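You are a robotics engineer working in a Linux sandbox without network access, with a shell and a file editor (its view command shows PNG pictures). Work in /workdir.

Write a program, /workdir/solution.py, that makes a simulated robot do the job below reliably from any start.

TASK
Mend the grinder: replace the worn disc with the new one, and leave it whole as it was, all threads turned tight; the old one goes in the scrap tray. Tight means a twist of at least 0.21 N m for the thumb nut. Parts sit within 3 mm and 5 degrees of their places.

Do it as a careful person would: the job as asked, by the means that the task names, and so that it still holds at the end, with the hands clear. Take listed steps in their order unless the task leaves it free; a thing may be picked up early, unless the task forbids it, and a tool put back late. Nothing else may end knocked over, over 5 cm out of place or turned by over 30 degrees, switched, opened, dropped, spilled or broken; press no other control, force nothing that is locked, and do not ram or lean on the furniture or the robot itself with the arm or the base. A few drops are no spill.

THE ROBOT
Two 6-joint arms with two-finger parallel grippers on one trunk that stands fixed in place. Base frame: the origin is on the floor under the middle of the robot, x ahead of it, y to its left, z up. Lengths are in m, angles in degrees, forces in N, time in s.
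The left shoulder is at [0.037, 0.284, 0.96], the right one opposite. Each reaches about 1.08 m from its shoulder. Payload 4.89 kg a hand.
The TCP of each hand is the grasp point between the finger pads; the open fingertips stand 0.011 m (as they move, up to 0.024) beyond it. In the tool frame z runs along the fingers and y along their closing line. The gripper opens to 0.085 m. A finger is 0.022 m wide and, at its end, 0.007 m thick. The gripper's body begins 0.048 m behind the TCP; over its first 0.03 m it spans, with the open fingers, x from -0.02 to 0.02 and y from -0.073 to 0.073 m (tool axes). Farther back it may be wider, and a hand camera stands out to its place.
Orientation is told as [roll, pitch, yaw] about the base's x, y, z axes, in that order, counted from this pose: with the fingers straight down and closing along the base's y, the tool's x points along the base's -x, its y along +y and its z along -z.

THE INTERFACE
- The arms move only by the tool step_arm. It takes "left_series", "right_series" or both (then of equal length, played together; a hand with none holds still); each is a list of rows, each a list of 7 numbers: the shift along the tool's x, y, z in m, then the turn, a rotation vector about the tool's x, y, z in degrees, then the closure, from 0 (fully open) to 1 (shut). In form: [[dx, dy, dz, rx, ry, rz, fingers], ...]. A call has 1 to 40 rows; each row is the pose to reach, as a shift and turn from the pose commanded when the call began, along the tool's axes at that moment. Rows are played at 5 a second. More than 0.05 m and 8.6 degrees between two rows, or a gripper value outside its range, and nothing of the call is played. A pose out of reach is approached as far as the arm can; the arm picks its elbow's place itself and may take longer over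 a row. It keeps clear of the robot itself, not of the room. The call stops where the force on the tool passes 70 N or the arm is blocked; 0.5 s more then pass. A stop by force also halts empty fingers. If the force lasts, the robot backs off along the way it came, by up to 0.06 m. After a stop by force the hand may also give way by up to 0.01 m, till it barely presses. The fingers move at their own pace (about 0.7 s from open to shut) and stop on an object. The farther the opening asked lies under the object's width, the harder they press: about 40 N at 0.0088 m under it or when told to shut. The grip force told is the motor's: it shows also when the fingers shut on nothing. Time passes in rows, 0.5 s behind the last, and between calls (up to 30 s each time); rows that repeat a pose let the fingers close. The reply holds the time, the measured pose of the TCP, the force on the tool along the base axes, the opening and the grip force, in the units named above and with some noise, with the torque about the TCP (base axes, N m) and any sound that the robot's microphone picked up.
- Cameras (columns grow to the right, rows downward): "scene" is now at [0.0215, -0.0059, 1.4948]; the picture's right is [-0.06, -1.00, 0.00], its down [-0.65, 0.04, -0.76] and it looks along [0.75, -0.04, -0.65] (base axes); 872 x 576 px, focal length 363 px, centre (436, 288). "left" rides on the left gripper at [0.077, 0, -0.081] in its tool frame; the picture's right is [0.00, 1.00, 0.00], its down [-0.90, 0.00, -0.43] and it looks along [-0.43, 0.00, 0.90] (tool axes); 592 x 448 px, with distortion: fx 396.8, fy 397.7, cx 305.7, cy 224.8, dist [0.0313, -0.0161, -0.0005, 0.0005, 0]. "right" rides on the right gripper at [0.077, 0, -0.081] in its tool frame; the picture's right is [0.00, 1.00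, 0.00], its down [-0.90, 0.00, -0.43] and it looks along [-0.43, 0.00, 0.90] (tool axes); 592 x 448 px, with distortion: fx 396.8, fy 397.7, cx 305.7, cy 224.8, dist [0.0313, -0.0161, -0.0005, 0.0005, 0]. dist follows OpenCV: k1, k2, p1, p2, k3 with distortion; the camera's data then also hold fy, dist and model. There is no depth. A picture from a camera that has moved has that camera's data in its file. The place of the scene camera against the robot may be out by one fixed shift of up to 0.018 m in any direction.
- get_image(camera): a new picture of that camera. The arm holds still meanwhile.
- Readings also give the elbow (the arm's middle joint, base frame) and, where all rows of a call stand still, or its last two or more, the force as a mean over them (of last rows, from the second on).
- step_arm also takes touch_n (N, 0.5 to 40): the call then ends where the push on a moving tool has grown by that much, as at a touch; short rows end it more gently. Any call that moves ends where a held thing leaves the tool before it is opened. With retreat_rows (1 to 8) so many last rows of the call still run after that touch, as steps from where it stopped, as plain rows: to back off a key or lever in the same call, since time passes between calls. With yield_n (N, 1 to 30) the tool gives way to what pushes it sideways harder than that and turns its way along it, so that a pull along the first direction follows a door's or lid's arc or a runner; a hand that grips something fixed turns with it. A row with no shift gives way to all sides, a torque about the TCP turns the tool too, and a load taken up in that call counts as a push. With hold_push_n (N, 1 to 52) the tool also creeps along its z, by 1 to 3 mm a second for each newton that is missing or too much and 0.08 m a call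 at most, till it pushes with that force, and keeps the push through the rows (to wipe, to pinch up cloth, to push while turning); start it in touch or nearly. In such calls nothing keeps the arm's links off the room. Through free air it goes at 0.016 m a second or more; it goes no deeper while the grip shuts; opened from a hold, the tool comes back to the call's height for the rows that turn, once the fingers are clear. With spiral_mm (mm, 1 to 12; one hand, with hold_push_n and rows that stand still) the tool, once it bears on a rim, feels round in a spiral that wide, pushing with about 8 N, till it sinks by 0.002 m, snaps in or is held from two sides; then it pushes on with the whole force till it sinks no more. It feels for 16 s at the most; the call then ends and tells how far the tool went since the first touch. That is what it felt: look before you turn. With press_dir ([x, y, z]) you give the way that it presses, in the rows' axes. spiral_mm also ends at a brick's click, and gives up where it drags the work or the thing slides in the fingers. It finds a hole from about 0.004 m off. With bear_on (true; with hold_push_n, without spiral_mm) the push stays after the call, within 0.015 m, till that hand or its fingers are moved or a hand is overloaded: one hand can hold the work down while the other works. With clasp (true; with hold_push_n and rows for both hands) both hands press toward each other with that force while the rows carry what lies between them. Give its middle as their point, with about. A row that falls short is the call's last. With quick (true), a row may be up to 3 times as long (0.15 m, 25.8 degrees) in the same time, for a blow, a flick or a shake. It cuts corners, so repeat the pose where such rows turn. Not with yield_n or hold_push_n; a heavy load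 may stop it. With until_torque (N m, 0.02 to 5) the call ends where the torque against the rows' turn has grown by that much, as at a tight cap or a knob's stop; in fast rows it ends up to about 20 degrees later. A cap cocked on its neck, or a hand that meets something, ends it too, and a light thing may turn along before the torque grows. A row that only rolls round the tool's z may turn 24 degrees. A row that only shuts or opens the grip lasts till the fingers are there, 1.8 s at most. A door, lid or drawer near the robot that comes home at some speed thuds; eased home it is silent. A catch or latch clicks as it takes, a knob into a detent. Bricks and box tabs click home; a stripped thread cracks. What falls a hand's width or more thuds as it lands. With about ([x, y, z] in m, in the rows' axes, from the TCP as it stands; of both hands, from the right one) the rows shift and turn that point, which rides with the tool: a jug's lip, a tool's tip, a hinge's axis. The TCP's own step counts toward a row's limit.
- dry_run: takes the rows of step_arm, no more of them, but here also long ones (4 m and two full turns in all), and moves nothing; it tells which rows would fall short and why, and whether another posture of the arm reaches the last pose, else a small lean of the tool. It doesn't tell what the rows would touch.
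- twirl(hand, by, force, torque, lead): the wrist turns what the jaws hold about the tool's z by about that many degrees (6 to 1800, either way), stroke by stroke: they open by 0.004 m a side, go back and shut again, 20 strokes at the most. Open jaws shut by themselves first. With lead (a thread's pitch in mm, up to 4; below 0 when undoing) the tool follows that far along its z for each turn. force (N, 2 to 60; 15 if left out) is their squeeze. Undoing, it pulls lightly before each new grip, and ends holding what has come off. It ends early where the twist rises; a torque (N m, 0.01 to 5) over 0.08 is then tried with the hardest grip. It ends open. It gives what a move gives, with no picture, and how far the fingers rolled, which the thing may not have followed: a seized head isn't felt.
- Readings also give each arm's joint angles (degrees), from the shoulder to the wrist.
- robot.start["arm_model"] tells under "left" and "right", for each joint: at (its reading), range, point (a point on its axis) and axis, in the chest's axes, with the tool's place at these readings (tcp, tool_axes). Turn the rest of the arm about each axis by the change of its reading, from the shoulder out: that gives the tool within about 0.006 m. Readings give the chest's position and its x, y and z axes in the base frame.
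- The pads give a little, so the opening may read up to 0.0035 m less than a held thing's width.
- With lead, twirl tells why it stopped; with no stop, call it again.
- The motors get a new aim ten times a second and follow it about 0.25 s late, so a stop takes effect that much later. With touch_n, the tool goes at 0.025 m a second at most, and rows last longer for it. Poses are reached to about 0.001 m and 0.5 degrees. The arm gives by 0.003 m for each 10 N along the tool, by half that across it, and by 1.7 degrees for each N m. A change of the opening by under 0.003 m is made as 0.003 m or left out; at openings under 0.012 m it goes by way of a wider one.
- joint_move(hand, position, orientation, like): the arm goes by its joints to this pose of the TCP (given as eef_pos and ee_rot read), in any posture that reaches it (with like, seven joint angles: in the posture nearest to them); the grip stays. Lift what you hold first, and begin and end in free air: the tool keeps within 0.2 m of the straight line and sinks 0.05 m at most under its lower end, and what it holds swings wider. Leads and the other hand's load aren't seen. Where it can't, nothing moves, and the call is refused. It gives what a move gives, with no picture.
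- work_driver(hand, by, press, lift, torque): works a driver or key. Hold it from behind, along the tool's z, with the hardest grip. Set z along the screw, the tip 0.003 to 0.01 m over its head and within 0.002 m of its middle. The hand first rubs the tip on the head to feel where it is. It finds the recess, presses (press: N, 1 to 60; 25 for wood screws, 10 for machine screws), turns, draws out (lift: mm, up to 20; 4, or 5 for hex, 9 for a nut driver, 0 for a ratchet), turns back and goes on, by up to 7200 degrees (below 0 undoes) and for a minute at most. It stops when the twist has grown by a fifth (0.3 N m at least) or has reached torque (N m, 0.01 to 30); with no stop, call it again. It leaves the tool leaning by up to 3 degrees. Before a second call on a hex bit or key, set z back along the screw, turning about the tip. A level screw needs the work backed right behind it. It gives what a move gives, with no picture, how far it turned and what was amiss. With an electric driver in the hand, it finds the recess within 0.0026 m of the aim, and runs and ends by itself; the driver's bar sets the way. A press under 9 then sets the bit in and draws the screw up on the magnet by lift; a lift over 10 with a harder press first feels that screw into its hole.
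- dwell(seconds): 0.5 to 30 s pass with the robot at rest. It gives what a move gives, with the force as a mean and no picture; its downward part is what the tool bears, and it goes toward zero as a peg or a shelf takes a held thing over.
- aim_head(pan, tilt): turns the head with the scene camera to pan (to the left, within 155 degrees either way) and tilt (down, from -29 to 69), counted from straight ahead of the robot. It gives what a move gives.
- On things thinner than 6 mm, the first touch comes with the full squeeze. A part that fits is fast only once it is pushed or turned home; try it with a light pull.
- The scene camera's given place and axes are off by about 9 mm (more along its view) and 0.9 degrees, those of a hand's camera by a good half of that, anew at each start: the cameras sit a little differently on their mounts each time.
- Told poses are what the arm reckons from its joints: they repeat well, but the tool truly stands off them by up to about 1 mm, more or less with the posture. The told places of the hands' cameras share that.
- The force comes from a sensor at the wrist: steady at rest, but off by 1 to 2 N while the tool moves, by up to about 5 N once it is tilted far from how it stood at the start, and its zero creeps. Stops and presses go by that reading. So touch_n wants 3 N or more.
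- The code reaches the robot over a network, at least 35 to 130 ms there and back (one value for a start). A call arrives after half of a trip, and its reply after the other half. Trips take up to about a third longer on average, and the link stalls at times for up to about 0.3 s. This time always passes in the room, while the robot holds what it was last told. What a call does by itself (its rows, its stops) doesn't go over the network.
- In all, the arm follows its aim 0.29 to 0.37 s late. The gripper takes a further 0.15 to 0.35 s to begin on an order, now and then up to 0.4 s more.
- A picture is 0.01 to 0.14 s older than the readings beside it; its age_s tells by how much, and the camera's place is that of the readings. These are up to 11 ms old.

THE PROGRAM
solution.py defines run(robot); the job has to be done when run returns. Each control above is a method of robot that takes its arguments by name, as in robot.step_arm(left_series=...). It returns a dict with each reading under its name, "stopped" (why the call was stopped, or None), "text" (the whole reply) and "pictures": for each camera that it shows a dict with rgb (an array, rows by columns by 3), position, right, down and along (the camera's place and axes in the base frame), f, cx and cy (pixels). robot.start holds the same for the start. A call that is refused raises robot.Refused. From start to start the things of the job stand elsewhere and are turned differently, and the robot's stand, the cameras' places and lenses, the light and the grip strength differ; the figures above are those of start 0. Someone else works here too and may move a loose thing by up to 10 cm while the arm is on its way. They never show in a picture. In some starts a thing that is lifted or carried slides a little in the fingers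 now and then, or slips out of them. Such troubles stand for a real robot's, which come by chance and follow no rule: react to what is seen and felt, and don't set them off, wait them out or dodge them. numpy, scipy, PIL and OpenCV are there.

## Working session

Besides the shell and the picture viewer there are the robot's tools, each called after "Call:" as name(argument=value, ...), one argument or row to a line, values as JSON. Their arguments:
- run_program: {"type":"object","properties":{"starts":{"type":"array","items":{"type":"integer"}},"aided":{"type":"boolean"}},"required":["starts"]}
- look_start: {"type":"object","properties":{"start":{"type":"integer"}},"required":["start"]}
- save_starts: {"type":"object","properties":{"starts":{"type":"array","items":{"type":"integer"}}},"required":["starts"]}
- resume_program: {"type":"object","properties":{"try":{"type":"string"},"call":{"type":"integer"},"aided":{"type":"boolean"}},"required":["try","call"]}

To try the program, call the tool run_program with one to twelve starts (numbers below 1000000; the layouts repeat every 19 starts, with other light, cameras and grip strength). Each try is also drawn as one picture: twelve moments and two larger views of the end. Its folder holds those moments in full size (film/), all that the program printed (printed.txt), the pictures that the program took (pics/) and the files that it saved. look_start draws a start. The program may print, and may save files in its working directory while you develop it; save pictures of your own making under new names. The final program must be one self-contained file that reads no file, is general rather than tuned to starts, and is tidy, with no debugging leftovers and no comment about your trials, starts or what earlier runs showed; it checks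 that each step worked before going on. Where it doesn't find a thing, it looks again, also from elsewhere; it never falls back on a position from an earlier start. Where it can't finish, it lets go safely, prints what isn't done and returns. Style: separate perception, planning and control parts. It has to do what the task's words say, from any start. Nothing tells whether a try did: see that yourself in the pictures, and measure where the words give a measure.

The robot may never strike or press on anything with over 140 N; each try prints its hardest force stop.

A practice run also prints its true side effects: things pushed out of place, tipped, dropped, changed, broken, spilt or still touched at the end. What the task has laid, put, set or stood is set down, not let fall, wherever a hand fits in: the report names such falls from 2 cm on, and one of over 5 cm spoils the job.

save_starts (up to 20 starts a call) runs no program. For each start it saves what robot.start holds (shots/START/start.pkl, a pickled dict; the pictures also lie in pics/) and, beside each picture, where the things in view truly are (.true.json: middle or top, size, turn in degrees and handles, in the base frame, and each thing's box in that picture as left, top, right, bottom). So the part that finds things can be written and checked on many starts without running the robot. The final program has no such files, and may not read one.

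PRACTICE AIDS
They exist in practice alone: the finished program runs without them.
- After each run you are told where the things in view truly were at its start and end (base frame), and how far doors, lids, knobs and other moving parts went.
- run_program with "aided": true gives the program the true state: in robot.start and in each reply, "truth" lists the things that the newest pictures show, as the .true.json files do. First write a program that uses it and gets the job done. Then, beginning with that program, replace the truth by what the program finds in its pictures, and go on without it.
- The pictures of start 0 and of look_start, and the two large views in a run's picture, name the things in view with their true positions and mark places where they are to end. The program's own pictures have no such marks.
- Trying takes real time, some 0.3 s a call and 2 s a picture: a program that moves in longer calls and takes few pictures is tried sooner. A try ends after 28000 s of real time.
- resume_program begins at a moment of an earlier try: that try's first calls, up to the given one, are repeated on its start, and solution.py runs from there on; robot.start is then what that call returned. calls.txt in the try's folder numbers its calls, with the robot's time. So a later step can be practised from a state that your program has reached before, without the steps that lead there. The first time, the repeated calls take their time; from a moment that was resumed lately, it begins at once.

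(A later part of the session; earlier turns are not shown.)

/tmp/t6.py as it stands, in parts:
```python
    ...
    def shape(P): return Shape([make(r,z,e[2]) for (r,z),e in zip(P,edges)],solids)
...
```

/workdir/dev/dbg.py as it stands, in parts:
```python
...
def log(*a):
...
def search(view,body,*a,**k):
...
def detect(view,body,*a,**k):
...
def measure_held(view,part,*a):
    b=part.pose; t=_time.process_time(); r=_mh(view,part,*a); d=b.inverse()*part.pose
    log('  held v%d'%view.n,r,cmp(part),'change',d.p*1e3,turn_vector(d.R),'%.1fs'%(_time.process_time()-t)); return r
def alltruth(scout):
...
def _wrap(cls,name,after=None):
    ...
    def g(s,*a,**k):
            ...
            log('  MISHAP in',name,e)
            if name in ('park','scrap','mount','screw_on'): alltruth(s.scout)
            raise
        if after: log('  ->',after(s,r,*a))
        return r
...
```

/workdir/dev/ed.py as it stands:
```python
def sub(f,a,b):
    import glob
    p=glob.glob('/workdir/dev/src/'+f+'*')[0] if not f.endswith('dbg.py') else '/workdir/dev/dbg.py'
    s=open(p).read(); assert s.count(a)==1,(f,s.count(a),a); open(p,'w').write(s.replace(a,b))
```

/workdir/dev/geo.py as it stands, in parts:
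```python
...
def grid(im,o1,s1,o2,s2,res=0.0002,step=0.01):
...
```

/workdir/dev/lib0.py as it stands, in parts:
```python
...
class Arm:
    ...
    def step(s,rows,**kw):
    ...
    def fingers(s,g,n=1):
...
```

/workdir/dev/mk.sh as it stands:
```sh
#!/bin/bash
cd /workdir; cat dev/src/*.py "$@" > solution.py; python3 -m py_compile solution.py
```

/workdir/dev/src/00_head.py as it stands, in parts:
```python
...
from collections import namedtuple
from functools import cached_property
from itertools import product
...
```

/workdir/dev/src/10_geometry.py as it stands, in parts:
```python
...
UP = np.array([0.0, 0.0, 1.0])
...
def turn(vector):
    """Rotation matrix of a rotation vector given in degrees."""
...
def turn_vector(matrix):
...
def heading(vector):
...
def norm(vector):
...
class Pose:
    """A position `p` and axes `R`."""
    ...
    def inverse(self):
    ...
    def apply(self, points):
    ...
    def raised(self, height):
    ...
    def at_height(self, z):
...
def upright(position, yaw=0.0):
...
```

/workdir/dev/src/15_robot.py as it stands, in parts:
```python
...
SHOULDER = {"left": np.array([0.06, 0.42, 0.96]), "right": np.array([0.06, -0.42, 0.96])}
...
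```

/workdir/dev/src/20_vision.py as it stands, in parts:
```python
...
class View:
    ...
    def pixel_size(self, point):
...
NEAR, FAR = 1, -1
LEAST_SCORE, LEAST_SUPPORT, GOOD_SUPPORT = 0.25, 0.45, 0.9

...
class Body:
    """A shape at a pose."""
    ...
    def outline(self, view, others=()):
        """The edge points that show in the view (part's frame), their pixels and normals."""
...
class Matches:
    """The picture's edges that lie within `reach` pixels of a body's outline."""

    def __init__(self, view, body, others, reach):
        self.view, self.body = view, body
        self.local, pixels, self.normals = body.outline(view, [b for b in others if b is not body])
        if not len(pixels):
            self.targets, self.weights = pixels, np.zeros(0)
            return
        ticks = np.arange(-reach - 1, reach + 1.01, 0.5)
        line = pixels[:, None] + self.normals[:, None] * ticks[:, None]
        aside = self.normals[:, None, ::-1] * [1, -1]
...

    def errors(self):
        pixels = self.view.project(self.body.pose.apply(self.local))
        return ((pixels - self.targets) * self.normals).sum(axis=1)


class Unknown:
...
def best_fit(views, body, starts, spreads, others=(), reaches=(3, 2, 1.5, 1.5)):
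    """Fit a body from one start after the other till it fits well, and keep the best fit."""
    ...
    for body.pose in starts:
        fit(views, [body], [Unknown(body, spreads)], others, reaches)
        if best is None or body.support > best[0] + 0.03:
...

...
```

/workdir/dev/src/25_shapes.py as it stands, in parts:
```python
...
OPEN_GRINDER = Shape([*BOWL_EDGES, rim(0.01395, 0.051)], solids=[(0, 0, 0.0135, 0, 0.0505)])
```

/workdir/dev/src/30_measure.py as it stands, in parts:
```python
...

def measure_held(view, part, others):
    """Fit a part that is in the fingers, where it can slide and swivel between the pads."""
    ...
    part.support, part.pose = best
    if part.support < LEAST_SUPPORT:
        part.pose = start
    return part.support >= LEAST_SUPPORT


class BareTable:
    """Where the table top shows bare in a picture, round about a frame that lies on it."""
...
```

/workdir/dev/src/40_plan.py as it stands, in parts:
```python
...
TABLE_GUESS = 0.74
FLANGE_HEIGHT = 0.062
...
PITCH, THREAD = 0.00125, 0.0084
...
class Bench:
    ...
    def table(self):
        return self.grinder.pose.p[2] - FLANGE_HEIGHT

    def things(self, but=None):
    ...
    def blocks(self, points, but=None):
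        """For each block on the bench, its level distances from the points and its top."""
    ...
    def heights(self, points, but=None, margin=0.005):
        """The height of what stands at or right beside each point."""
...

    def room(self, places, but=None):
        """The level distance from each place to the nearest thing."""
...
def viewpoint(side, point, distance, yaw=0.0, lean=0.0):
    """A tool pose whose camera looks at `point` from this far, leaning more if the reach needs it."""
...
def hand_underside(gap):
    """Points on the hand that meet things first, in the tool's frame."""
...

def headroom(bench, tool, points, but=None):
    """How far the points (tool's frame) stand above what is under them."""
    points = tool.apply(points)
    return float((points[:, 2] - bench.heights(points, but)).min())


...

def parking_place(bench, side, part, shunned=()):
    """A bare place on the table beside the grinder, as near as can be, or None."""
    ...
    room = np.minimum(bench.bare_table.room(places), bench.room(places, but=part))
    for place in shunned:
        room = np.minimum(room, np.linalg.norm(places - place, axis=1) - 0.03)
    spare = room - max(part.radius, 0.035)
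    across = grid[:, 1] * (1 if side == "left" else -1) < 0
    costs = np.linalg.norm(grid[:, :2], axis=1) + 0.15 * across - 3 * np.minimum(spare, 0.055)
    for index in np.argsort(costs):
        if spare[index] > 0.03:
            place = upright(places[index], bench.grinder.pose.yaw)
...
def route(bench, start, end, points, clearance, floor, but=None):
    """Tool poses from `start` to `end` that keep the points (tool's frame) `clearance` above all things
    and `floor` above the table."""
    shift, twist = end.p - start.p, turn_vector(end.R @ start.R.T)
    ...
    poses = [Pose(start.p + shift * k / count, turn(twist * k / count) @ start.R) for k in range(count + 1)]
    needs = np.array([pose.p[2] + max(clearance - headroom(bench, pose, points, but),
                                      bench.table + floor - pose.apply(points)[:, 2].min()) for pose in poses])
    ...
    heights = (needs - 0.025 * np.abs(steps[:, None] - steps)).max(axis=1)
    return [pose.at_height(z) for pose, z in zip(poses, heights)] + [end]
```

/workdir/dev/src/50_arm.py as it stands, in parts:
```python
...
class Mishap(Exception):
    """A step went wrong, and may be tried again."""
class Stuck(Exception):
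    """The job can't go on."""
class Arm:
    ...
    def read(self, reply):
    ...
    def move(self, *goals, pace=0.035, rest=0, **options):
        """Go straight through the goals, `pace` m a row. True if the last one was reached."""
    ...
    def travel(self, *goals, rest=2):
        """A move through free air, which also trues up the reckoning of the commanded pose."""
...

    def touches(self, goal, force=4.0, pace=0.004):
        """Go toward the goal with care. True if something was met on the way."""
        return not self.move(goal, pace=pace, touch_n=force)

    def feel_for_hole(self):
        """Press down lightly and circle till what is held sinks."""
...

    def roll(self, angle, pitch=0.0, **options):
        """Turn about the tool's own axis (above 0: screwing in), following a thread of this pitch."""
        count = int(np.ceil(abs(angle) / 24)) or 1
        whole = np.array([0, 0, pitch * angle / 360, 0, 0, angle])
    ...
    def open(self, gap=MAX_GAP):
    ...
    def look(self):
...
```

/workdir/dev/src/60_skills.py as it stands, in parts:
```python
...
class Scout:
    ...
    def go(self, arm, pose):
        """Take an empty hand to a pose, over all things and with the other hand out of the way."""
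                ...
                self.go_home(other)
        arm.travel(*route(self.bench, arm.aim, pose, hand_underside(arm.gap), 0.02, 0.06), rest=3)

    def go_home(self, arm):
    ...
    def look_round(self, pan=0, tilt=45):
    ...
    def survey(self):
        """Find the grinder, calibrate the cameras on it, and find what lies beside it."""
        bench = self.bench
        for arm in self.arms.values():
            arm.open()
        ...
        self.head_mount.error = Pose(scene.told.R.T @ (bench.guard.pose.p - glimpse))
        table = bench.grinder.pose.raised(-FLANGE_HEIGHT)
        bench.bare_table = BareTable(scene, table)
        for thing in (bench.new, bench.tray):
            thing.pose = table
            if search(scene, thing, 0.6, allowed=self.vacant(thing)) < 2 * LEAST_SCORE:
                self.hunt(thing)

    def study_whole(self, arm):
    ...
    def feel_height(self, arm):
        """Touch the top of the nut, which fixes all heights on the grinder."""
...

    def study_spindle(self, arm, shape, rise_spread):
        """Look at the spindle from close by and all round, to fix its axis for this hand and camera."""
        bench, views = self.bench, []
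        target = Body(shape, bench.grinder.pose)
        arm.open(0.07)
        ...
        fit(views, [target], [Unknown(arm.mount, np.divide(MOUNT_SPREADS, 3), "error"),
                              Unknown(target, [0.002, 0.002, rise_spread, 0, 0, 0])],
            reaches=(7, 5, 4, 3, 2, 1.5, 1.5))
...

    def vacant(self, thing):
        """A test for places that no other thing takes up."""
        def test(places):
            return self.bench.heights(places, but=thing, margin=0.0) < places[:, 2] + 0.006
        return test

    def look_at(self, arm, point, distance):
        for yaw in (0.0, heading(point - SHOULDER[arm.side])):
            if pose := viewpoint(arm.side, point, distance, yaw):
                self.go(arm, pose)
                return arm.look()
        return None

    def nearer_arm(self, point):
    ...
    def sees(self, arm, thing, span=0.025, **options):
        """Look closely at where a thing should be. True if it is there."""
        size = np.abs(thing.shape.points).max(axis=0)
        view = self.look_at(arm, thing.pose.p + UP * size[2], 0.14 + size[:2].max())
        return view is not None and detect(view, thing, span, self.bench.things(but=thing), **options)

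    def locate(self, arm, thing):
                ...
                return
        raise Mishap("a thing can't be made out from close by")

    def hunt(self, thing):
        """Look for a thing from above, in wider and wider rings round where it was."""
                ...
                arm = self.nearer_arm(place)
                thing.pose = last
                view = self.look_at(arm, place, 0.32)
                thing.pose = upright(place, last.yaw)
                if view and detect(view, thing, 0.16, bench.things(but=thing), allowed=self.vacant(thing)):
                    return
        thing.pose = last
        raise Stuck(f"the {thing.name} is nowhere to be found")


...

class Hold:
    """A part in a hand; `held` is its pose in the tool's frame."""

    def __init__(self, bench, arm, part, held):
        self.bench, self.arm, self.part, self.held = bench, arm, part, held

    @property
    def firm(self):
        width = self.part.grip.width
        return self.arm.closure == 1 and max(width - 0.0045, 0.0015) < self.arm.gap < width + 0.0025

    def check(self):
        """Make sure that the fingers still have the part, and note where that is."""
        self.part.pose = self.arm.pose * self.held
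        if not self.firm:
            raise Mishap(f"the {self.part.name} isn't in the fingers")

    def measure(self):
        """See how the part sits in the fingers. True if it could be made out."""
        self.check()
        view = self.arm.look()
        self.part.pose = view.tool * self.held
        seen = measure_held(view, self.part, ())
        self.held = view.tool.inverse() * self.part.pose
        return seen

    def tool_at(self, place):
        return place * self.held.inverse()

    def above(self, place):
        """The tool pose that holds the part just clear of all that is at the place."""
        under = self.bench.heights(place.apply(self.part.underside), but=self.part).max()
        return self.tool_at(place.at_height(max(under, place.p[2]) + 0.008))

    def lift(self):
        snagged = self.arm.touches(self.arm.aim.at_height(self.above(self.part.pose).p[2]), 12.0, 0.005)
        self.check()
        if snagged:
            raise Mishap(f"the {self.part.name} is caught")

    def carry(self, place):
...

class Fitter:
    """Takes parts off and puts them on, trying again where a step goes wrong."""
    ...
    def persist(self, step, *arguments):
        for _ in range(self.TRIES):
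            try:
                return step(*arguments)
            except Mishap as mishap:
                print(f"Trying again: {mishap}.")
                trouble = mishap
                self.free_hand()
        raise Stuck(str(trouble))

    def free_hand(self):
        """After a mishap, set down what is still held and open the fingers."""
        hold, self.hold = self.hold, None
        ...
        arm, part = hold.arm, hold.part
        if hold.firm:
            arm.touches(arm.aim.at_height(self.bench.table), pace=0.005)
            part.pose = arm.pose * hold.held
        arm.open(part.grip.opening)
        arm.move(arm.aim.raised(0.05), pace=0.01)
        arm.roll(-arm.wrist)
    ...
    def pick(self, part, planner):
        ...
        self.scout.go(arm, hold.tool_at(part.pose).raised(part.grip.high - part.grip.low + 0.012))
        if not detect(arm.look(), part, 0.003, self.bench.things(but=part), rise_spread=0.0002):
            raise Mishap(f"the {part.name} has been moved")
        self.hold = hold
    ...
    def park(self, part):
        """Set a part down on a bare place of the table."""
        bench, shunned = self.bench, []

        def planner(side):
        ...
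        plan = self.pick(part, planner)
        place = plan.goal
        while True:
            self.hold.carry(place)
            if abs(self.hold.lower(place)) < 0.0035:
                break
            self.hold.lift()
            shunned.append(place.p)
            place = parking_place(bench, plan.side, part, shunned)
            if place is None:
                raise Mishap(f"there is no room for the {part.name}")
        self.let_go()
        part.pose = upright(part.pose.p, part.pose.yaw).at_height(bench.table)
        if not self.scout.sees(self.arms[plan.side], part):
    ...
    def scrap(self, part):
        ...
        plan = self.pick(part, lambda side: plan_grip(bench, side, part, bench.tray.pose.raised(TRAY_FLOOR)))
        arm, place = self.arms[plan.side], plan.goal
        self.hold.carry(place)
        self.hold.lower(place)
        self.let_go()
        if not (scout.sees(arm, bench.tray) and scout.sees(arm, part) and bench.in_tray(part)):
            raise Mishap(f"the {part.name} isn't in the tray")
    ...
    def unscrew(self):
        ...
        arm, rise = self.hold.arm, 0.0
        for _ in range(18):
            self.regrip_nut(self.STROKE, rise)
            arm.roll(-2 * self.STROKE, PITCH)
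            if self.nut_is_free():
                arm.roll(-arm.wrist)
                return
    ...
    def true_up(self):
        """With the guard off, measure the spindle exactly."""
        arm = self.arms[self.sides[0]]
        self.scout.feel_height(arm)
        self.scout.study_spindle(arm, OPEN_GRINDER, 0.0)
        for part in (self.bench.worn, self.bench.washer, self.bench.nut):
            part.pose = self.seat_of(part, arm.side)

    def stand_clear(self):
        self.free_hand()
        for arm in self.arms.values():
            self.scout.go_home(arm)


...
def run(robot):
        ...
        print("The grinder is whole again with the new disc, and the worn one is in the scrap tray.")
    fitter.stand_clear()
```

View /tmp/a1.png

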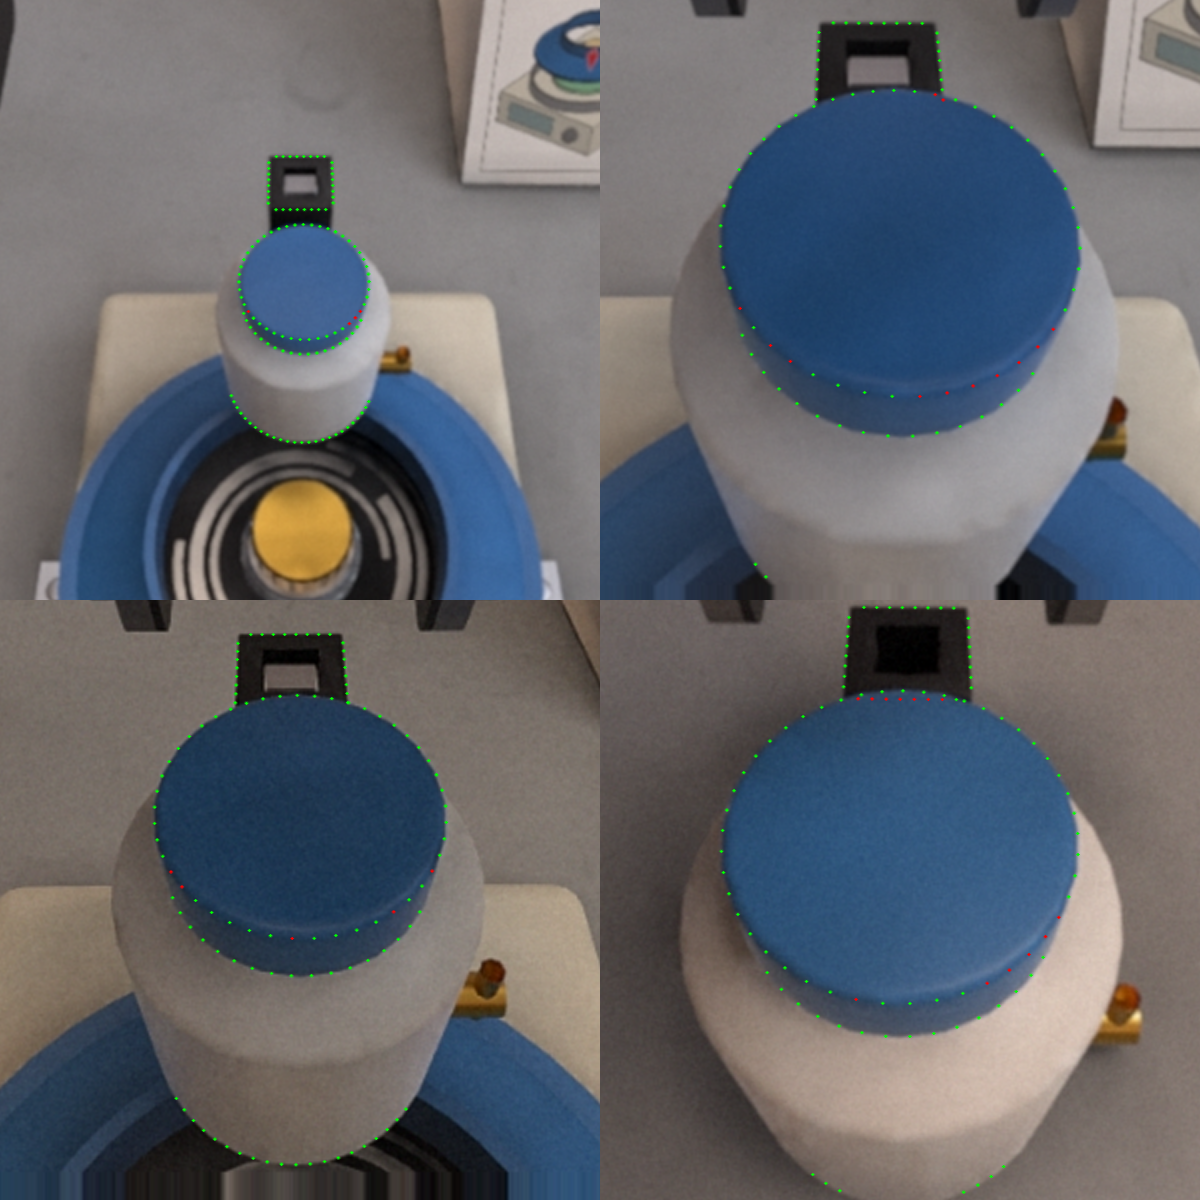

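```bash
cd /workdir && python3 dev/held.py 021 | tail -6; python3 - <<'E'
import sys; sys.path.insert(0,'dev')
from ed import sub
sub('20','0.25, 0.45, 0.9','0.25, 0.55, 0.9')
# ---- plan
sub('40','''def headroom(bench, tool, points, but=None):
    """How far the points (tool's frame) stand above what is under them."""
    points = tool.apply(points)
    return float((points[:, 2] - bench.heights(points, but)).min())
''','''def headroom(bench, tool, points, but=None, margin=0.005):
    """How far the points (tool's frame) stand above what is under them, or within `margin` of that."""
    points = tool.apply(points)
    return float((points[:, 2] - bench.heights(points, but, margin)).min())
''')
sub('40','''def parking_place(bench, side, part, shunned=()):''','''def parking_place(bench, side, part):''')
sub('40','''    for place in shunned:
        room = np.minimum(room, np.linalg.norm(places - place, axis=1) - 0.03)
''','')
sub('40','''    costs = np.linalg.norm(grid[:, :2], axis=1) + 0.15 * across - 3 * np.minimum(spare, 0.055)
    for index in np.argsort(costs):
        if spare[index] > 0.03:''','''    costs = np.linalg.norm(grid[:, :2], axis=1) + 0.15 * across - 3 * np.minimum(spare, 0.055) + (spare < 0.03)
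    for index in np.argsort(costs):
        if spare[index] > 0.012:''')
sub('40','''    """Tool poses from `start` to `end` that keep the points (tool's frame) `clearance` above all things
    and `floor` above the table."""''','''    """Tool poses from above `start` to above `end` that keep the points (tool's frame) `clearance` above
    all things and `floor` above the table."""''')
sub('40','''headroom(bench, pose, points, but),''','''headroom(bench, pose, points, but, 0.015),''')
sub('40','''    return [pose.at_height(z) for pose, z in zip(poses, heights)] + [end]''','''    return [pose.at_height(z) for pose, z in zip(poses, heights)]''')
sub('40','''    def room(self, places, but=None):''','''    def levels(self, but=None):
        """The heights above the table at which something could lie."""
        tops = [top - self.table for _, top in self.blocks(np.zeros((1, 3)), but)]
        return np.unique(np.round([0.0, *tops], 3))

    def bears(self, thing, places):
        """At which of the places the thing would lie on the table or on something else."""
        under = self.heights(places, but=thing, margin=0.6 * np.abs(thing.shape.points[:, 1]).max())
        return np.abs(under - places[:, 2]) < 0.001

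    def room(self, places, but=None):''')
# ---- arm
sub('50','''    def touches(self, goal, force=4.0, pace=0.004):
        """Go toward the goal with care. True if something was met on the way."""
        return not self.move(goal, pace=pace, touch_n=force)
''','''    def touches(self, goal, force=4.0, pace=0.005, rest=0):
        """Go toward the goal with care. True if something was met on the way."""
        return not self.move(goal, pace=pace, rest=rest, touch_n=force)
''')
sub('50','''    def roll(self, angle, pitch=0.0, **options):''','''    def roll(self, angle, pitch=0.0, pace=24, **options):''')
sub('50','''np.ceil(abs(angle) / 24)) or 1''','''np.ceil(abs(angle) / pace)) or 1''')
# ---- scout
sub('60','''        arm.travel(*route(self.bench, arm.aim, pose, hand_underside(arm.gap), 0.02, 0.06), rest=3)
''','''        way = route(self.bench, arm.aim, pose, hand_underside(arm.gap), 0.02, 0.07)
        arm.travel(*way, rest=3)
        if way[-1].p[2] > pose.p[2] + 0.0005 and arm.touches(pose, rest=3):
            raise Mishap(f"the {arm.side} hand met something on its way down")
''')
sub('60','''        table = bench.grinder.pose.raised(-FLANGE_HEIGHT)
        bench.bare_table = BareTable(scene, table)
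        for thing in (bench.new, bench.tray):
            thing.pose = table
            if search(scene, thing, 0.6, allowed=self.vacant(thing)) < 2 * LEAST_SCORE:
                self.hunt(thing)
''','''        scene = self.look_over()
        for thing in (bench.new, bench.tray):
            thing.pose = bench.grinder.pose.at_height(bench.table)
            if search(scene, thing, 0.6, allowed=partial(bench.bears, thing)) < 2 * LEAST_SCORE:
                self.hunt(thing)

    def look_over(self):
        """With the hands out of the way, note where the table is bare."""
        bench = self.bench
        for arm in self.arms.values():
            self.go_home(arm)
        scene = self.look_round()
        bench.bare_table = BareTable(scene, bench.grinder.pose.at_height(bench.table))
        return scene
''')
sub('00','import cached_property','import cached_property, partial')
sub('60','''    def vacant(self, thing):
        """A test for places that no other thing takes up."""
        def test(places):
            return self.bench.heights(places, but=thing, margin=0.0) < places[:, 2] + 0.006
        return test

    def look_at(self, arm, point, distance):
        for yaw in (0.0, heading(point - SHOULDER[arm.side])):
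            if pose := viewpoint(arm.side, point, distance, yaw):
                self.go(arm, pose)
                return arm.look()
        return None
''','''    def look_at(self, arm, point, distance, swing=0.0):
        """A view of a point from about this far, or None if that is out of reach."""
        for yaw, farther in product((0.0, heading(point - SHOULDER[arm.side])), (0, 0.03, 0.06, 0.1)):
            pose = viewpoint(arm.side, point, distance + farther, yaw + swing)
            if pose and headroom(self.bench, pose, hand_underside(arm.gap), margin=0.015) > 0.015:
                self.go(arm, pose)
                return arm.look()
        return None
''')
sub('60','''        """Look closely at where a thing should be. True if it is there."""
        size = np.abs(thing.shape.points).max(axis=0)
        view = self.look_at(arm, thing.pose.p + UP * size[2], 0.14 + size[:2].max())
        return view is not None and detect(view, thing, span, self.bench.things(but=thing), **options)
''','''        """Look closely at where a thing should be, if need be from two sides. True if it is there."""
        size = np.abs(thing.shape.points).max(axis=0)
        for swing in (0, -50 if arm.side == "left" else 50):
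            view = self.look_at(arm, thing.pose.p + UP * size[2], 0.14 + size[:2].max(), swing)
            if view and detect(view, thing, span, self.bench.things(but=thing), **options):
                return True
        return False
''')
sub('60','''        raise Mishap("a thing can't be made out from close by")''','''        raise Mishap(f"the {thing.name} can't be made out from close by")''')
sub('60','''                thing.pose = last
                view = self.look_at(arm, place, 0.32)
                thing.pose = upright(place, last.yaw)
                if view and detect(view, thing, 0.16, bench.things(but=thing), allowed=self.vacant(thing)):
                    return
        thing.pose = last
''','''                view = self.look_at(arm, place, 0.32)
                thing.pose = upright(place, last.yaw)
                if (view and detect(view, thing, 0.16, bench.things(but=thing), bench.levels(but=thing),
                                    partial(bench.bears, thing)) and self.sees(arm, thing)):
                    return
                thing.pose = last
''')
# ---- hold
s=open('dev/src/60_skills.py').read()
a=s.index('class Hold:'); b=s.index('class Fitter:')
s=s[:a]+'''class Hold:
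    """A part in a hand; `held` is its pose in the tool's frame."""

    HOME, DOWN = 0.0018, 0.006

    def __init__(self, bench, arm, part, held):
        self.bench, self.arm, self.part, self.held = bench, arm, part, held
        self.origin = part.pose

    @property
    def firm(self):
        width = self.part.grip.width
        return self.arm.closure == 1 and max(width - 0.0045, 0.0015) < self.arm.gap < width + 0.0025

    def check(self):
        """Make sure that the fingers still have the part, and note where that is."""
        self.part.pose = self.arm.pose * self.held
        if not self.firm:
            raise Mishap(f"the {self.part.name} isn't in the fingers")

    def measure(self):
        """See how the part sits in the fingers."""
        self.check()
        view = self.arm.look()
        self.part.pose = view.tool * self.held
        measure_held(view, self.part)
        self.held = view.tool.inverse() * self.part.pose

    def tool_at(self, place):
        return place * self.held.inverse()

    def height_over(self, place):
        """How much higher than the place the part is; if it seems high, a look tells whether it has slid."""
        self.check()
        if self.part.pose.p[2] - place.p[2] > self.HOME:
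            self.measure()
        return self.part.pose.p[2] - place.p[2]

    def lift(self):
        """Draw the part up with care till it is clear of all that is under it."""
        part = self.part
        under = self.bench.heights(part.pose.apply(part.underside), but=part).max()
        snagged = self.arm.touches(self.arm.aim.raised(max(under - part.pose.p[2], 0) + 0.008), force=12.0)
        self.check()
        if snagged:
            raise Mishap(f"the {part.name} is caught")

    def carry(self, place):
        """Take the part to above the place, high enough over all things to allow for a slide in the fingers."""
        arm, part = self.arm, self.part
        points = np.vstack([hand_underside(arm.gap), self.held.apply(part.underside)])
        whole = arm.move(*route(self.bench, arm.aim, self.tool_at(place), points, 0.035, 0.045, but=part))
        self.check()
        arm.settle()
        if not whole:
            raise Mishap(f"the {part.name} met something on its way")
        self.measure()
        arm.move(self.tool_at(place.at_height(part.pose.p[2])), rest=3)
        self.check()

    def lower(self, place):
        """Go down till the part bears. Returns how much higher than the place it then is."""
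        self.arm.touches(self.tool_at(place).raised(-0.008), pace=0.003)
        return self.height_over(place)

    def lay(self, place):
        """Set the part on a level surface."""
        self.carry(place)
        if abs(self.lower(place)) > self.DOWN:
            raise Mishap(f"the place for the {self.part.name} isn't clear")

    def seat(self, place):
        """Put the part on to the spindle, the post or the bowl, feeling for the way where it sticks."""
        for _ in range(3):
            self.carry(place)
            high, before = self.lower(place), np.inf
            while self.HOME < high < before - 0.001:
                self.arm.feel_for_hole()
                high, before = self.height_over(place), high
            if high <= self.HOME:
                return
            self.lift()
        raise Mishap(f"the {self.part.name} won't go home")

    def put_back(self):
        """Set the part down where it was taken from, or failing that, on what is under it."""
        try:
            if norm((self.part.pose.p - self.origin.p)[:2]) > 0.005:
                self.lift()
                (self.seat if self.origin.p[2] > self.bench.table + 0.01 else self.lay)(self.origin)
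        except Mishap as mishap:
            print(f"Can't put it back: {mishap}.")
        if self.firm:
            self.arm.touches(self.arm.aim.at_height(self.bench.table))
            self.part.pose = self.arm.pose * self.held

    def release(self):
        self.arm.open(self.part.grip.opening)
        self.arm.travel(self.arm.aim.raised(self.part.height + 0.015), rest=0)


'''+s[b:]
open('dev/src/60_skills.py','w').write(s)
sub('60','''        whole = arm.move(*route(self.bench, arm.aim, self.tool_at(place), points, 0.035, 0.045, but=part))
        self.check()
        arm.settle()
        if not whole:
            raise Mishap(f"the {part.name} met something on its way")
        self.measure()
        arm.move(self.tool_at(place.at_height(part.pose.p[2])), rest=3)
        self.check()
''','''        try:
            arm.travel(*route(self.bench, arm.aim, self.tool_at(place), points, 0.035, 0.045, but=part))
            self.measure()
            arm.travel(self.tool_at(place.at_height(part.pose.p[2])), rest=3)
        finally:
            self.check()
''')
sub('60','''                trouble = mishap
                self.free_hand()
''','''                trouble = mishap
                self.free_hand()
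                if self.bench.bare_table:
                    self.scout.look_over()
''')
sub('60','''        if hold.firm:
            arm.touches(arm.aim.at_height(self.bench.table), pace=0.005)
            part.pose = arm.pose * hold.held
        arm.open(part.grip.opening)
''','''        if hold.firm:
            hold.put_back()
        arm.open(part.grip.opening)
''')
sub('60','''        if not detect(arm.look(), part, 0.003, self.bench.things(but=part), rise_spread=0.0002):
''','''        if not detect(arm.look(), Body(part.shape, part.pose, part.name), 0.003, self.bench.things(but=part), rise_spread=0.002):
''')
sub('60','''        bench, shunned = self.bench, []
''','''        bench = self.bench
''')
sub('60','''        place = plan.goal
        while True:
            self.hold.carry(place)
            if abs(self.hold.lower(place)) < 0.0035:
                break
            self.hold.lift()
            shunned.append(place.p)
            place = parking_place(bench, plan.side, part, shunned)
            if place is None:
                raise Mishap(f"there is no room for the {part.name}")
        self.let_go()
''','''        self.hold.lay(plan.goal)
        self.let_go()
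''')
sub('60','''        arm, place = self.arms[plan.side], plan.goal
        self.hold.carry(place)
        self.hold.lower(place)
        self.let_go()
''','''        self.hold.lay(plan.goal)
        self.let_go()
        arm = self.arms[plan.side]
''')
sub('60','''        for _ in range(18):
            self.regrip_nut(-self.STROKE, rise)
            rise = -PITCH * 2 * self.STROKE / 360
            if not arm.roll(2 * self.STROKE, PITCH, until_torque=0.12):
''','''        for _ in range(24):
            nearly_down = nut.pose.p[2] + rise - self.seat_of(nut, side).p[2] < 0.002
            stroke, pace = (100, 5) if nearly_down else (self.STROKE, 24)
            self.regrip_nut(-stroke, rise)
            rise = -PITCH * 2 * stroke / 360
            if not arm.roll(2 * stroke, PITCH, pace, until_torque=0.12):
''')
sub('30','def measure_held(view, part, others):','def measure_held(view, part):')
sub('30','''            others, reaches)''','''            reaches=reaches)''')
sub('30','''    if part.support < LEAST_SUPPORT:
        part.pose = start
    return part.support >= LEAST_SUPPORT
''','''    if part.support < LEAST_SUPPORT:
        part.pose = start
''')
sub('dbg.py',"""d.p*1e3,turn_vector(d.R),'%.1fs'%(_time.process_time()-t)); return r""","""d.p*1e3,turn_vector(d.R),'%.1fs'%(_time.process_time()-t))""")
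sub('dbg.py',"""log('  held v%d'%view.n,r,""","""log('  held v%d'%view.n,part.support>=LEAST_SUPPORT,""")
E
dev/mk.sh dev/dbg.py
```

```text
drip feeder 44 mean [-0.4  0.1  0.2] sd [0.4 0.7 0.8] supp 0.81 min 0.59
splash guard 52 mean [ 0.  -0.   0.6] sd [0.5 0.7 0.6] supp 0.94 min 0.76
thumb nut 36 mean [-0.   0.1 -0.1] sd [0.4 0.4 0.5] supp 0.98 min 0.93
clamp washer 36 mean [ 0.4  0.  -0.6] sd [0.3 0.4 0.5] supp 0.89 min 0.77
worn disc 18 mean [-0.3  0.1  0.1] sd [0.4 0.3 0.5] supp 0.86 min 0.76
new disc 20 mean [-0.2 -0.2  0.4] sd [0.4 0.4 0.7] supp 0.93 min 0.88
```

```bash
cd /workdir && cat /tmp/t7.py; python3 - <<'E'
import sys; sys.path.insert(0,'dev')
from ed import sub
sub('20','''    """The picture's edges that lie within `reach` pixels of a body's outline."""

''','''    """The picture's edges that lie within `reach` pixels of a body's outline.
    Pixels finer than the models count as that coarse."""

    FINEST = 0.00033

''')
sub('20','''        if not len(pixels):
            self.targets, self.weights = pixels, np.zeros(0)
            return
        ticks = np.arange(-reach - 1, reach + 1.01, 0.5)
''','''        self.scale = max(1.0, self.FINEST / view.pixel_size(body.pose.apply(body.shape.points.mean(axis=0))))
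        if not len(pixels):
            self.targets, self.weights = pixels, np.zeros(0)
            return
        reach = round(2 * reach * self.scale) / 2
        ticks = np.arange(-reach - 1, reach + 1.01, 0.5)
''')
sub('20','''self.normals).sum(axis=1)

''','''self.normals).sum(axis=1) / self.scale

''')
s=open('dev/src/30_measure.py').read()
a=s.index('def measure_held'); b=s.index('class BareTable')
s=s[:a]+'''def measure_held(view, part):
    """Fit a part that is in the fingers, where it can slide and swivel between the pads."""
    start, pads = part.pose, view.tool * Pose([0, 0, 0.016])
    slides = sorted(product((0, -0.003, 0.003), (0, 0.003, 0.006, 0.01, -0.003), (0, -7, 7, -15, 15, -26, 26)),
                    key=lambda slide: norm(np.divide(slide, (0.003, 0.003, 7))))
    starts = [pads * Pose([x, 0, z], turn([0, angle, 0])) * pads.inverse() * start for x, z, angle in slides]
    best_fit([view], part, starts, [0.002, 0.0004, 0.002, 0.5, 3, 0.5 * bool(part.shape.period)],
             reaches=(6, 4, 3, 2, 1.5))
    if part.support < LEAST_SUPPORT:
        part.pose = start


'''+s[b:]
open('dev/src/30_measure.py','w').write(s)
E
```

```text
exec(open('/workdir/dev/data.py').read())
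for name,S in [(n,{'clamp washer':WASHER,'thumb nut':NUT,'new disc':NEW_DISC,'worn disc':WORN_DISC,'drip feeder':FEEDER,'splash guard':GUARD}[n]) for n in sys.argv[1:]]:
    V=[(loadview(f),p,y,t) for f,p,y,t in cases('held',name,['018','019','020']) if t<2][:24]
    for x,z,a in ((0,0,0),(0,-.003,0),(.002,0,3),(-.003,-.002,-5),(0,-.006,0),(0.001,-.002,12)):
        E=[];t0=time.time()
        for v,p,y,t in V:
            pads=v.tool*Pose([0,0,.016]); true=upright(p,y)
            b=Body(S,pads*Pose([x,0,z],turn([0,a,0]))*pads.inverse()*true)
            ok=measure_held(v,b,())
            d=turn([0,0,-v.tool.yaw-180])@(b.pose.p-p); E.append(np.r_[d*1e3,b.pose.tilt,b.support,ok])
        E=np.array(E); print(name,(x,z,a),'mean',E.mean(0)[:4],'sd',E.std(0)[:4],'bad',int((np.abs(E[:,:3]).max(1)>1.8).sum()),'/',len(E),'supp %.2f %.2f'%(E[:,4].mean(),E[:,4].min()),'%.1fs'%((time.time()-t0)/len(V)))
```

```bash
cd /workdir && sed -i "s/ok=measure_held(v,b,())/measure_held(v,b); ok=b.support>LEAST_SUPPORT/; s/\['018','019','020'\]/['021']/; s/for x,z,a in ((0,0,0),(0,-.003,0),(.002,0,3),/for x,z,a in ((0,0,0),/; s/\[:24\]/[::2][:16]/" /tmp/t7.py && time python3 /tmp/t7.py "drip feeder" "clamp washer" "thumb nut" "new disc" "splash guard"; python3 /tmp/a5.py
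```

```text
drip feeder (0, 0, 0) mean [-0.2  0.   0.4  0.2] sd [0.4 0.3 0.7 0.1] bad 1 / 15 supp 0.91 0.82 0.3s
drip feeder (-0.003, -0.002, -5) mean [-0.2  0.   0.4  0.2] sd [0.3 0.3 0.7 0.2] bad 1 / 15 supp 0.90 0.79 0.5s
drip feeder (0, -0.006, 0) mean [-0.2  0.   0.4  0.2] sd [0.4 0.3 0.7 0.1] bad 1 / 15 supp 0.91 0.82 0.4s
drip feeder (0.001, -0.002, 12) mean [-0.1  0.   0.4  0.3] sd [0.5 0.3 0.7 0.3] bad 1 / 15 supp 0.90 0.80 0.5s
clamp washer (0, 0, 0) mean [ 0.4  0.1 -0.4  0.2] sd [0.4 0.3 0.6 0.2] bad 0 / 16 supp 0.87 0.79 0.6s
clamp washer (-0.003, -0.002, -5) mean [ 0.6  0.1 -0.6  0.5] sd [0.5 0.3 0.6 0.2] bad 1 / 16 supp 0.86 0.79 0.6s
clamp washer (0, -0.006, 0) mean [ 0.2  0.1 -0.1  0.5] sd [0.6 0.3 0.7 0.4] bad 1 / 16 supp 0.87 0.79 0.6s
clamp washer (0.001, -0.002, 12) mean [-0.2  0.1  0.2  0.9] sd [0.4 0.3 0.5 0.2] bad 0 / 16 supp 0.86 0.79 0.6s
thumb nut (0, 0, 0) mean [-0.   0.   0.2  0.2] sd [0.3 0.2 0.4 0.1] bad 0 / 16 supp 0.97 0.93 0.0s
thumb nut (-0.003, -0.002, -5) mean [0.1 0.  0.1 0.5] sd [0.5 0.2 0.5 0.3] bad 0 / 16 supp 0.96 0.91 0.0s
thumb nut (0, -0.006, 0) mean [-0.3  0.   0.5  0.2] sd [0.4 0.2 0.5 0.1] bad 0 / 16 supp 0.96 0.91 0.0s
thumb nut (0.001, -0.002, 12) mean [-0.6  0.   0.6  0.6] sd [0.5 0.2 0.5 0.2] bad 0 / 16 supp 0.95 0.91 0.0s
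new disc (0, 0, 0) mean [-0.1 -0.2  0.7  0.2] sd [0.3 0.4 0.8 0.1] bad 2 / 10 supp 0.95 0.93 0.0s
new disc (-0.003, -0.002, -5) mean [-0.1 -0.2  0.7  0.2] sd [0.3 0.4 0.8 0.1] bad 2 / 10 supp 0.95 0.93 0.0s
new disc (0, -0.006, 0) mean [-0.1 -0.2  0.8  0.1] sd [0.3 0.4 0.8 0.1] bad 2 / 10 supp 0.95 0.94 0.0s
new disc (0.001, -0.002, 12) mean [-0.1 -0.2  0.8  0.1] sd [0.3 0.4 0.8 0.1] bad 2 / 10 supp 0.95 0.94 0.0s
splash guard (0, 0, 0) mean [ 0.1 -0.2  0.6  0.3] sd [0.7 0.5 0.8 0.1] bad 1 / 16 supp 0.93 0.83 0.2s
splash guard (-0.003, -0.002, -5) mean [ 0.1 -0.2  0.6  0.4] sd [0.7 0.4 1.  0.2] bad 3 / 16 supp 0.93 0.85 0.3s
splash guard (0, -0.006, 0) mean [ 0.1 -0.2  0.8  0.5] sd [0.7 0.5 1.  0.2] bad 3 / 16 supp 0.93 0.86 0.3s
splash guard (0.001, -0.002, 12) mean [ 0.  -0.2  0.6  0.4] sd [0.7 0.5 0.6 0.2] bad 1 / 16 supp 0.93 0.84 0.3s
   021_start5/v017.pkl drip feeder [2.1, 0.19, 0.07, 0.59, 0.54, 0.34, 1.0]
   021_start5/v019.pkl drip feeder [2.32, -0.21, 0.22, 0.55, 0.5, 0.33, 1.0]
   021_start5/v021.pkl drip feeder [2.43, -0.14, 0.2, 0.56, 0.53, 0.32, 1.0]
drip feeder look 15 mean [0.53, -0.25, -0.01] sd [0.79, 0.34, 0.17] supp 0.95 min 0.92 score min 0.69 t 0.1
drip feeder pregrasp 25 mean [-0.27, -0.13, -0.23] sd [1.03, 0.55, 0.24] supp 0.89 min 0.55 score min 0.50 t 0.3
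splash guard look 17 mean [-0.21, -0.18, -0.02] sd [0.27, 0.54, 0.75] supp 0.97 min 0.92 score min 0.62 t 0.0
splash guard pregrasp 26 mean [-0.13, 0.0, 0.22] sd [0.43, 0.71, 0.58] supp 0.92 min 0.84 score min 0.45 t 0.0
   021_start10/v070.pkl clamp washer [0.2, -0.14, -0.06, 0.67, 0.61, 0.03, 0.0]
   021_start17/v068.pkl clamp washer [0.2, -0.41, -0.02, 0.69, 0.63, 0.03, 0.0]
   021_start8/v047.pkl clamp washer [0.31, -0.34, -0.06, 0.7, 0.46, 0.03, 0.0]
clamp washer look 36 mean [0.08, -0.04, -0.11] sd [0.34, 0.32, 0.09] supp 0.77 min 0.67 score min 0.45 t 0.0
clamp washer pregrasp 18 mean [0.27, -0.08, -0.12] sd [0.34, 0.29, 0.14] supp 0.80 min 0.72 score min 0.45 t 0.0
worn disc look 18 mean [-0.09, -0.04, 0.08] sd [0.52, 0.29, 0.12] supp 0.91 min 0.77 score min 0.58 t 0.0
worn disc pregrasp 9 mean [-0.25, -0.04, 0.27] sd [0.37, 0.2, 0.1] supp 0.86 min 0.80 score min 0.56 t 0.0
new disc look 22 mean [0.19, -0.23, 0.32] sd [0.34, 0.49, 0.57] supp 0.94 min 0.85 score min 0.74 t 0.0
new disc pregrasp 11 mean [0.09, -0.1, 0.58] sd [0.36, 0.39, 0.67] supp 0.96 min 0.91 score min 0.73 t 0.0
real	1m25.588s
user	1m25.388s
sys	0m0.310s
```

```bash
cd /workdir && python3 - <<'E'
import sys; sys.path.insert(0,'dev')
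from ed import sub
sub('40','''        return self.grinder.pose.p[2] - FLANGE_HEIGHT
''','''        return self.grinder.pose.p[2] - FLANGE_HEIGHT if self.grinder.pose else TABLE_GUESS
''')
sub('60','''    HOME, DOWN = 0.0018, 0.006
''','''    HOME, NEARLY_HOME, DOWN = 0.0018, 0.003, 0.006
''')
sub('60','''            if high <= self.HOME:
''','''            if high <= self.NEARLY_HOME:
''')
sub('60','''        for _ in range(self.TRIES):
            try:
                return step(*arguments)
            except Mishap as mishap:
                print(f"Trying again: {mishap}.")
                trouble = mishap
                self.free_hand()
                if self.bench.bare_table:
                    self.scout.look_over()
        raise Stuck(str(trouble))
''','''        """Do a step; after a mishap, free the hand, look over the table and begin the step anew."""
        trouble = None
        for _ in range(self.TRIES):
            try:
                if trouble:
                    print(f"Trying again: {trouble}.")
                    self.free_hand()
                    self.scout.look_over()
                return step(*arguments)
            except Mishap as mishap:
                trouble = mishap
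        raise Stuck(str(trouble))
''')
sub('60','''        bench.bare_table = BareTable(scene, bench.grinder.pose.at_height(bench.table))
        return scene
''','''        if bench.grinder.pose:
            bench.bare_table = BareTable(scene, bench.grinder.pose.at_height(bench.table))
        return scene
''')
sub('60','''        arm = self.arms[self.sides[0]]
        self.scout.feel_height(arm)
        self.scout.study_spindle(arm, OPEN_GRINDER, 0.0)
        for part in (self.bench.worn, self.bench.washer, self.bench.nut):
            part.pose = self.seat_of(part, arm.side)

    def stand_clear(self):
        self.free_hand()
        for arm in self.arms.values():
            self.scout.go_home(arm)
''','''        near, far = self.sides
        self.scout.feel_height(self.arms[near])
        for side in (far, near):
            self.scout.study_spindle(self.arms[side])
        for part in (self.bench.worn, self.bench.washer, self.bench.nut):
            part.pose = self.seat_of(part, near)

    def stand_clear(self):
        self.free_hand()
        for arm in self.arms.values():
            self.scout.go_home(arm)
''')
sub('60','''    def study_spindle(self, arm, shape, rise_spread):''','''    def study_spindle(self, arm):''')
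sub('60','''Body(shape, bench.grinder.pose)''','''Body(OPEN_GRINDER, bench.grinder.pose)''')
sub('60','''[0.002, 0.002, rise_spread, 0, 0, 0])],''','''[0.002, 0.002, 0, 0, 0, 0])],''')
sub('60','''    fitter.stand_clear()''','''    try:
        fitter.stand_clear()
    except (Mishap, robot.Refused) as trouble:
        print(f"The hands aren't clear: {trouble}.")''')
sub('60','''        if not detect(arm.look(), Body(part.shape, part.pose, part.name), 0.003, self.bench.things(but=part), rise_spread=0.002):
''','''        double = Body(part.shape, part.pose, part.name)
        if not detect(arm.look(), double, 0.003, self.bench.things(but=part), rise_spread=0.002):
''')
sub('dbg.py',"""            if name in ('park','scrap','mount','screw_on'): alltruth(s.scout)""","""            if name in ('park','scrap','mount','screw_on'): alltruth(s.scout)
            e.args=(e.args[0],)""")
E
dev/mk.sh dev/dbg.py; rm -rf runs/00* runs/01[0-7]*; du -sh runs
```

```text
1.4G	runs
```

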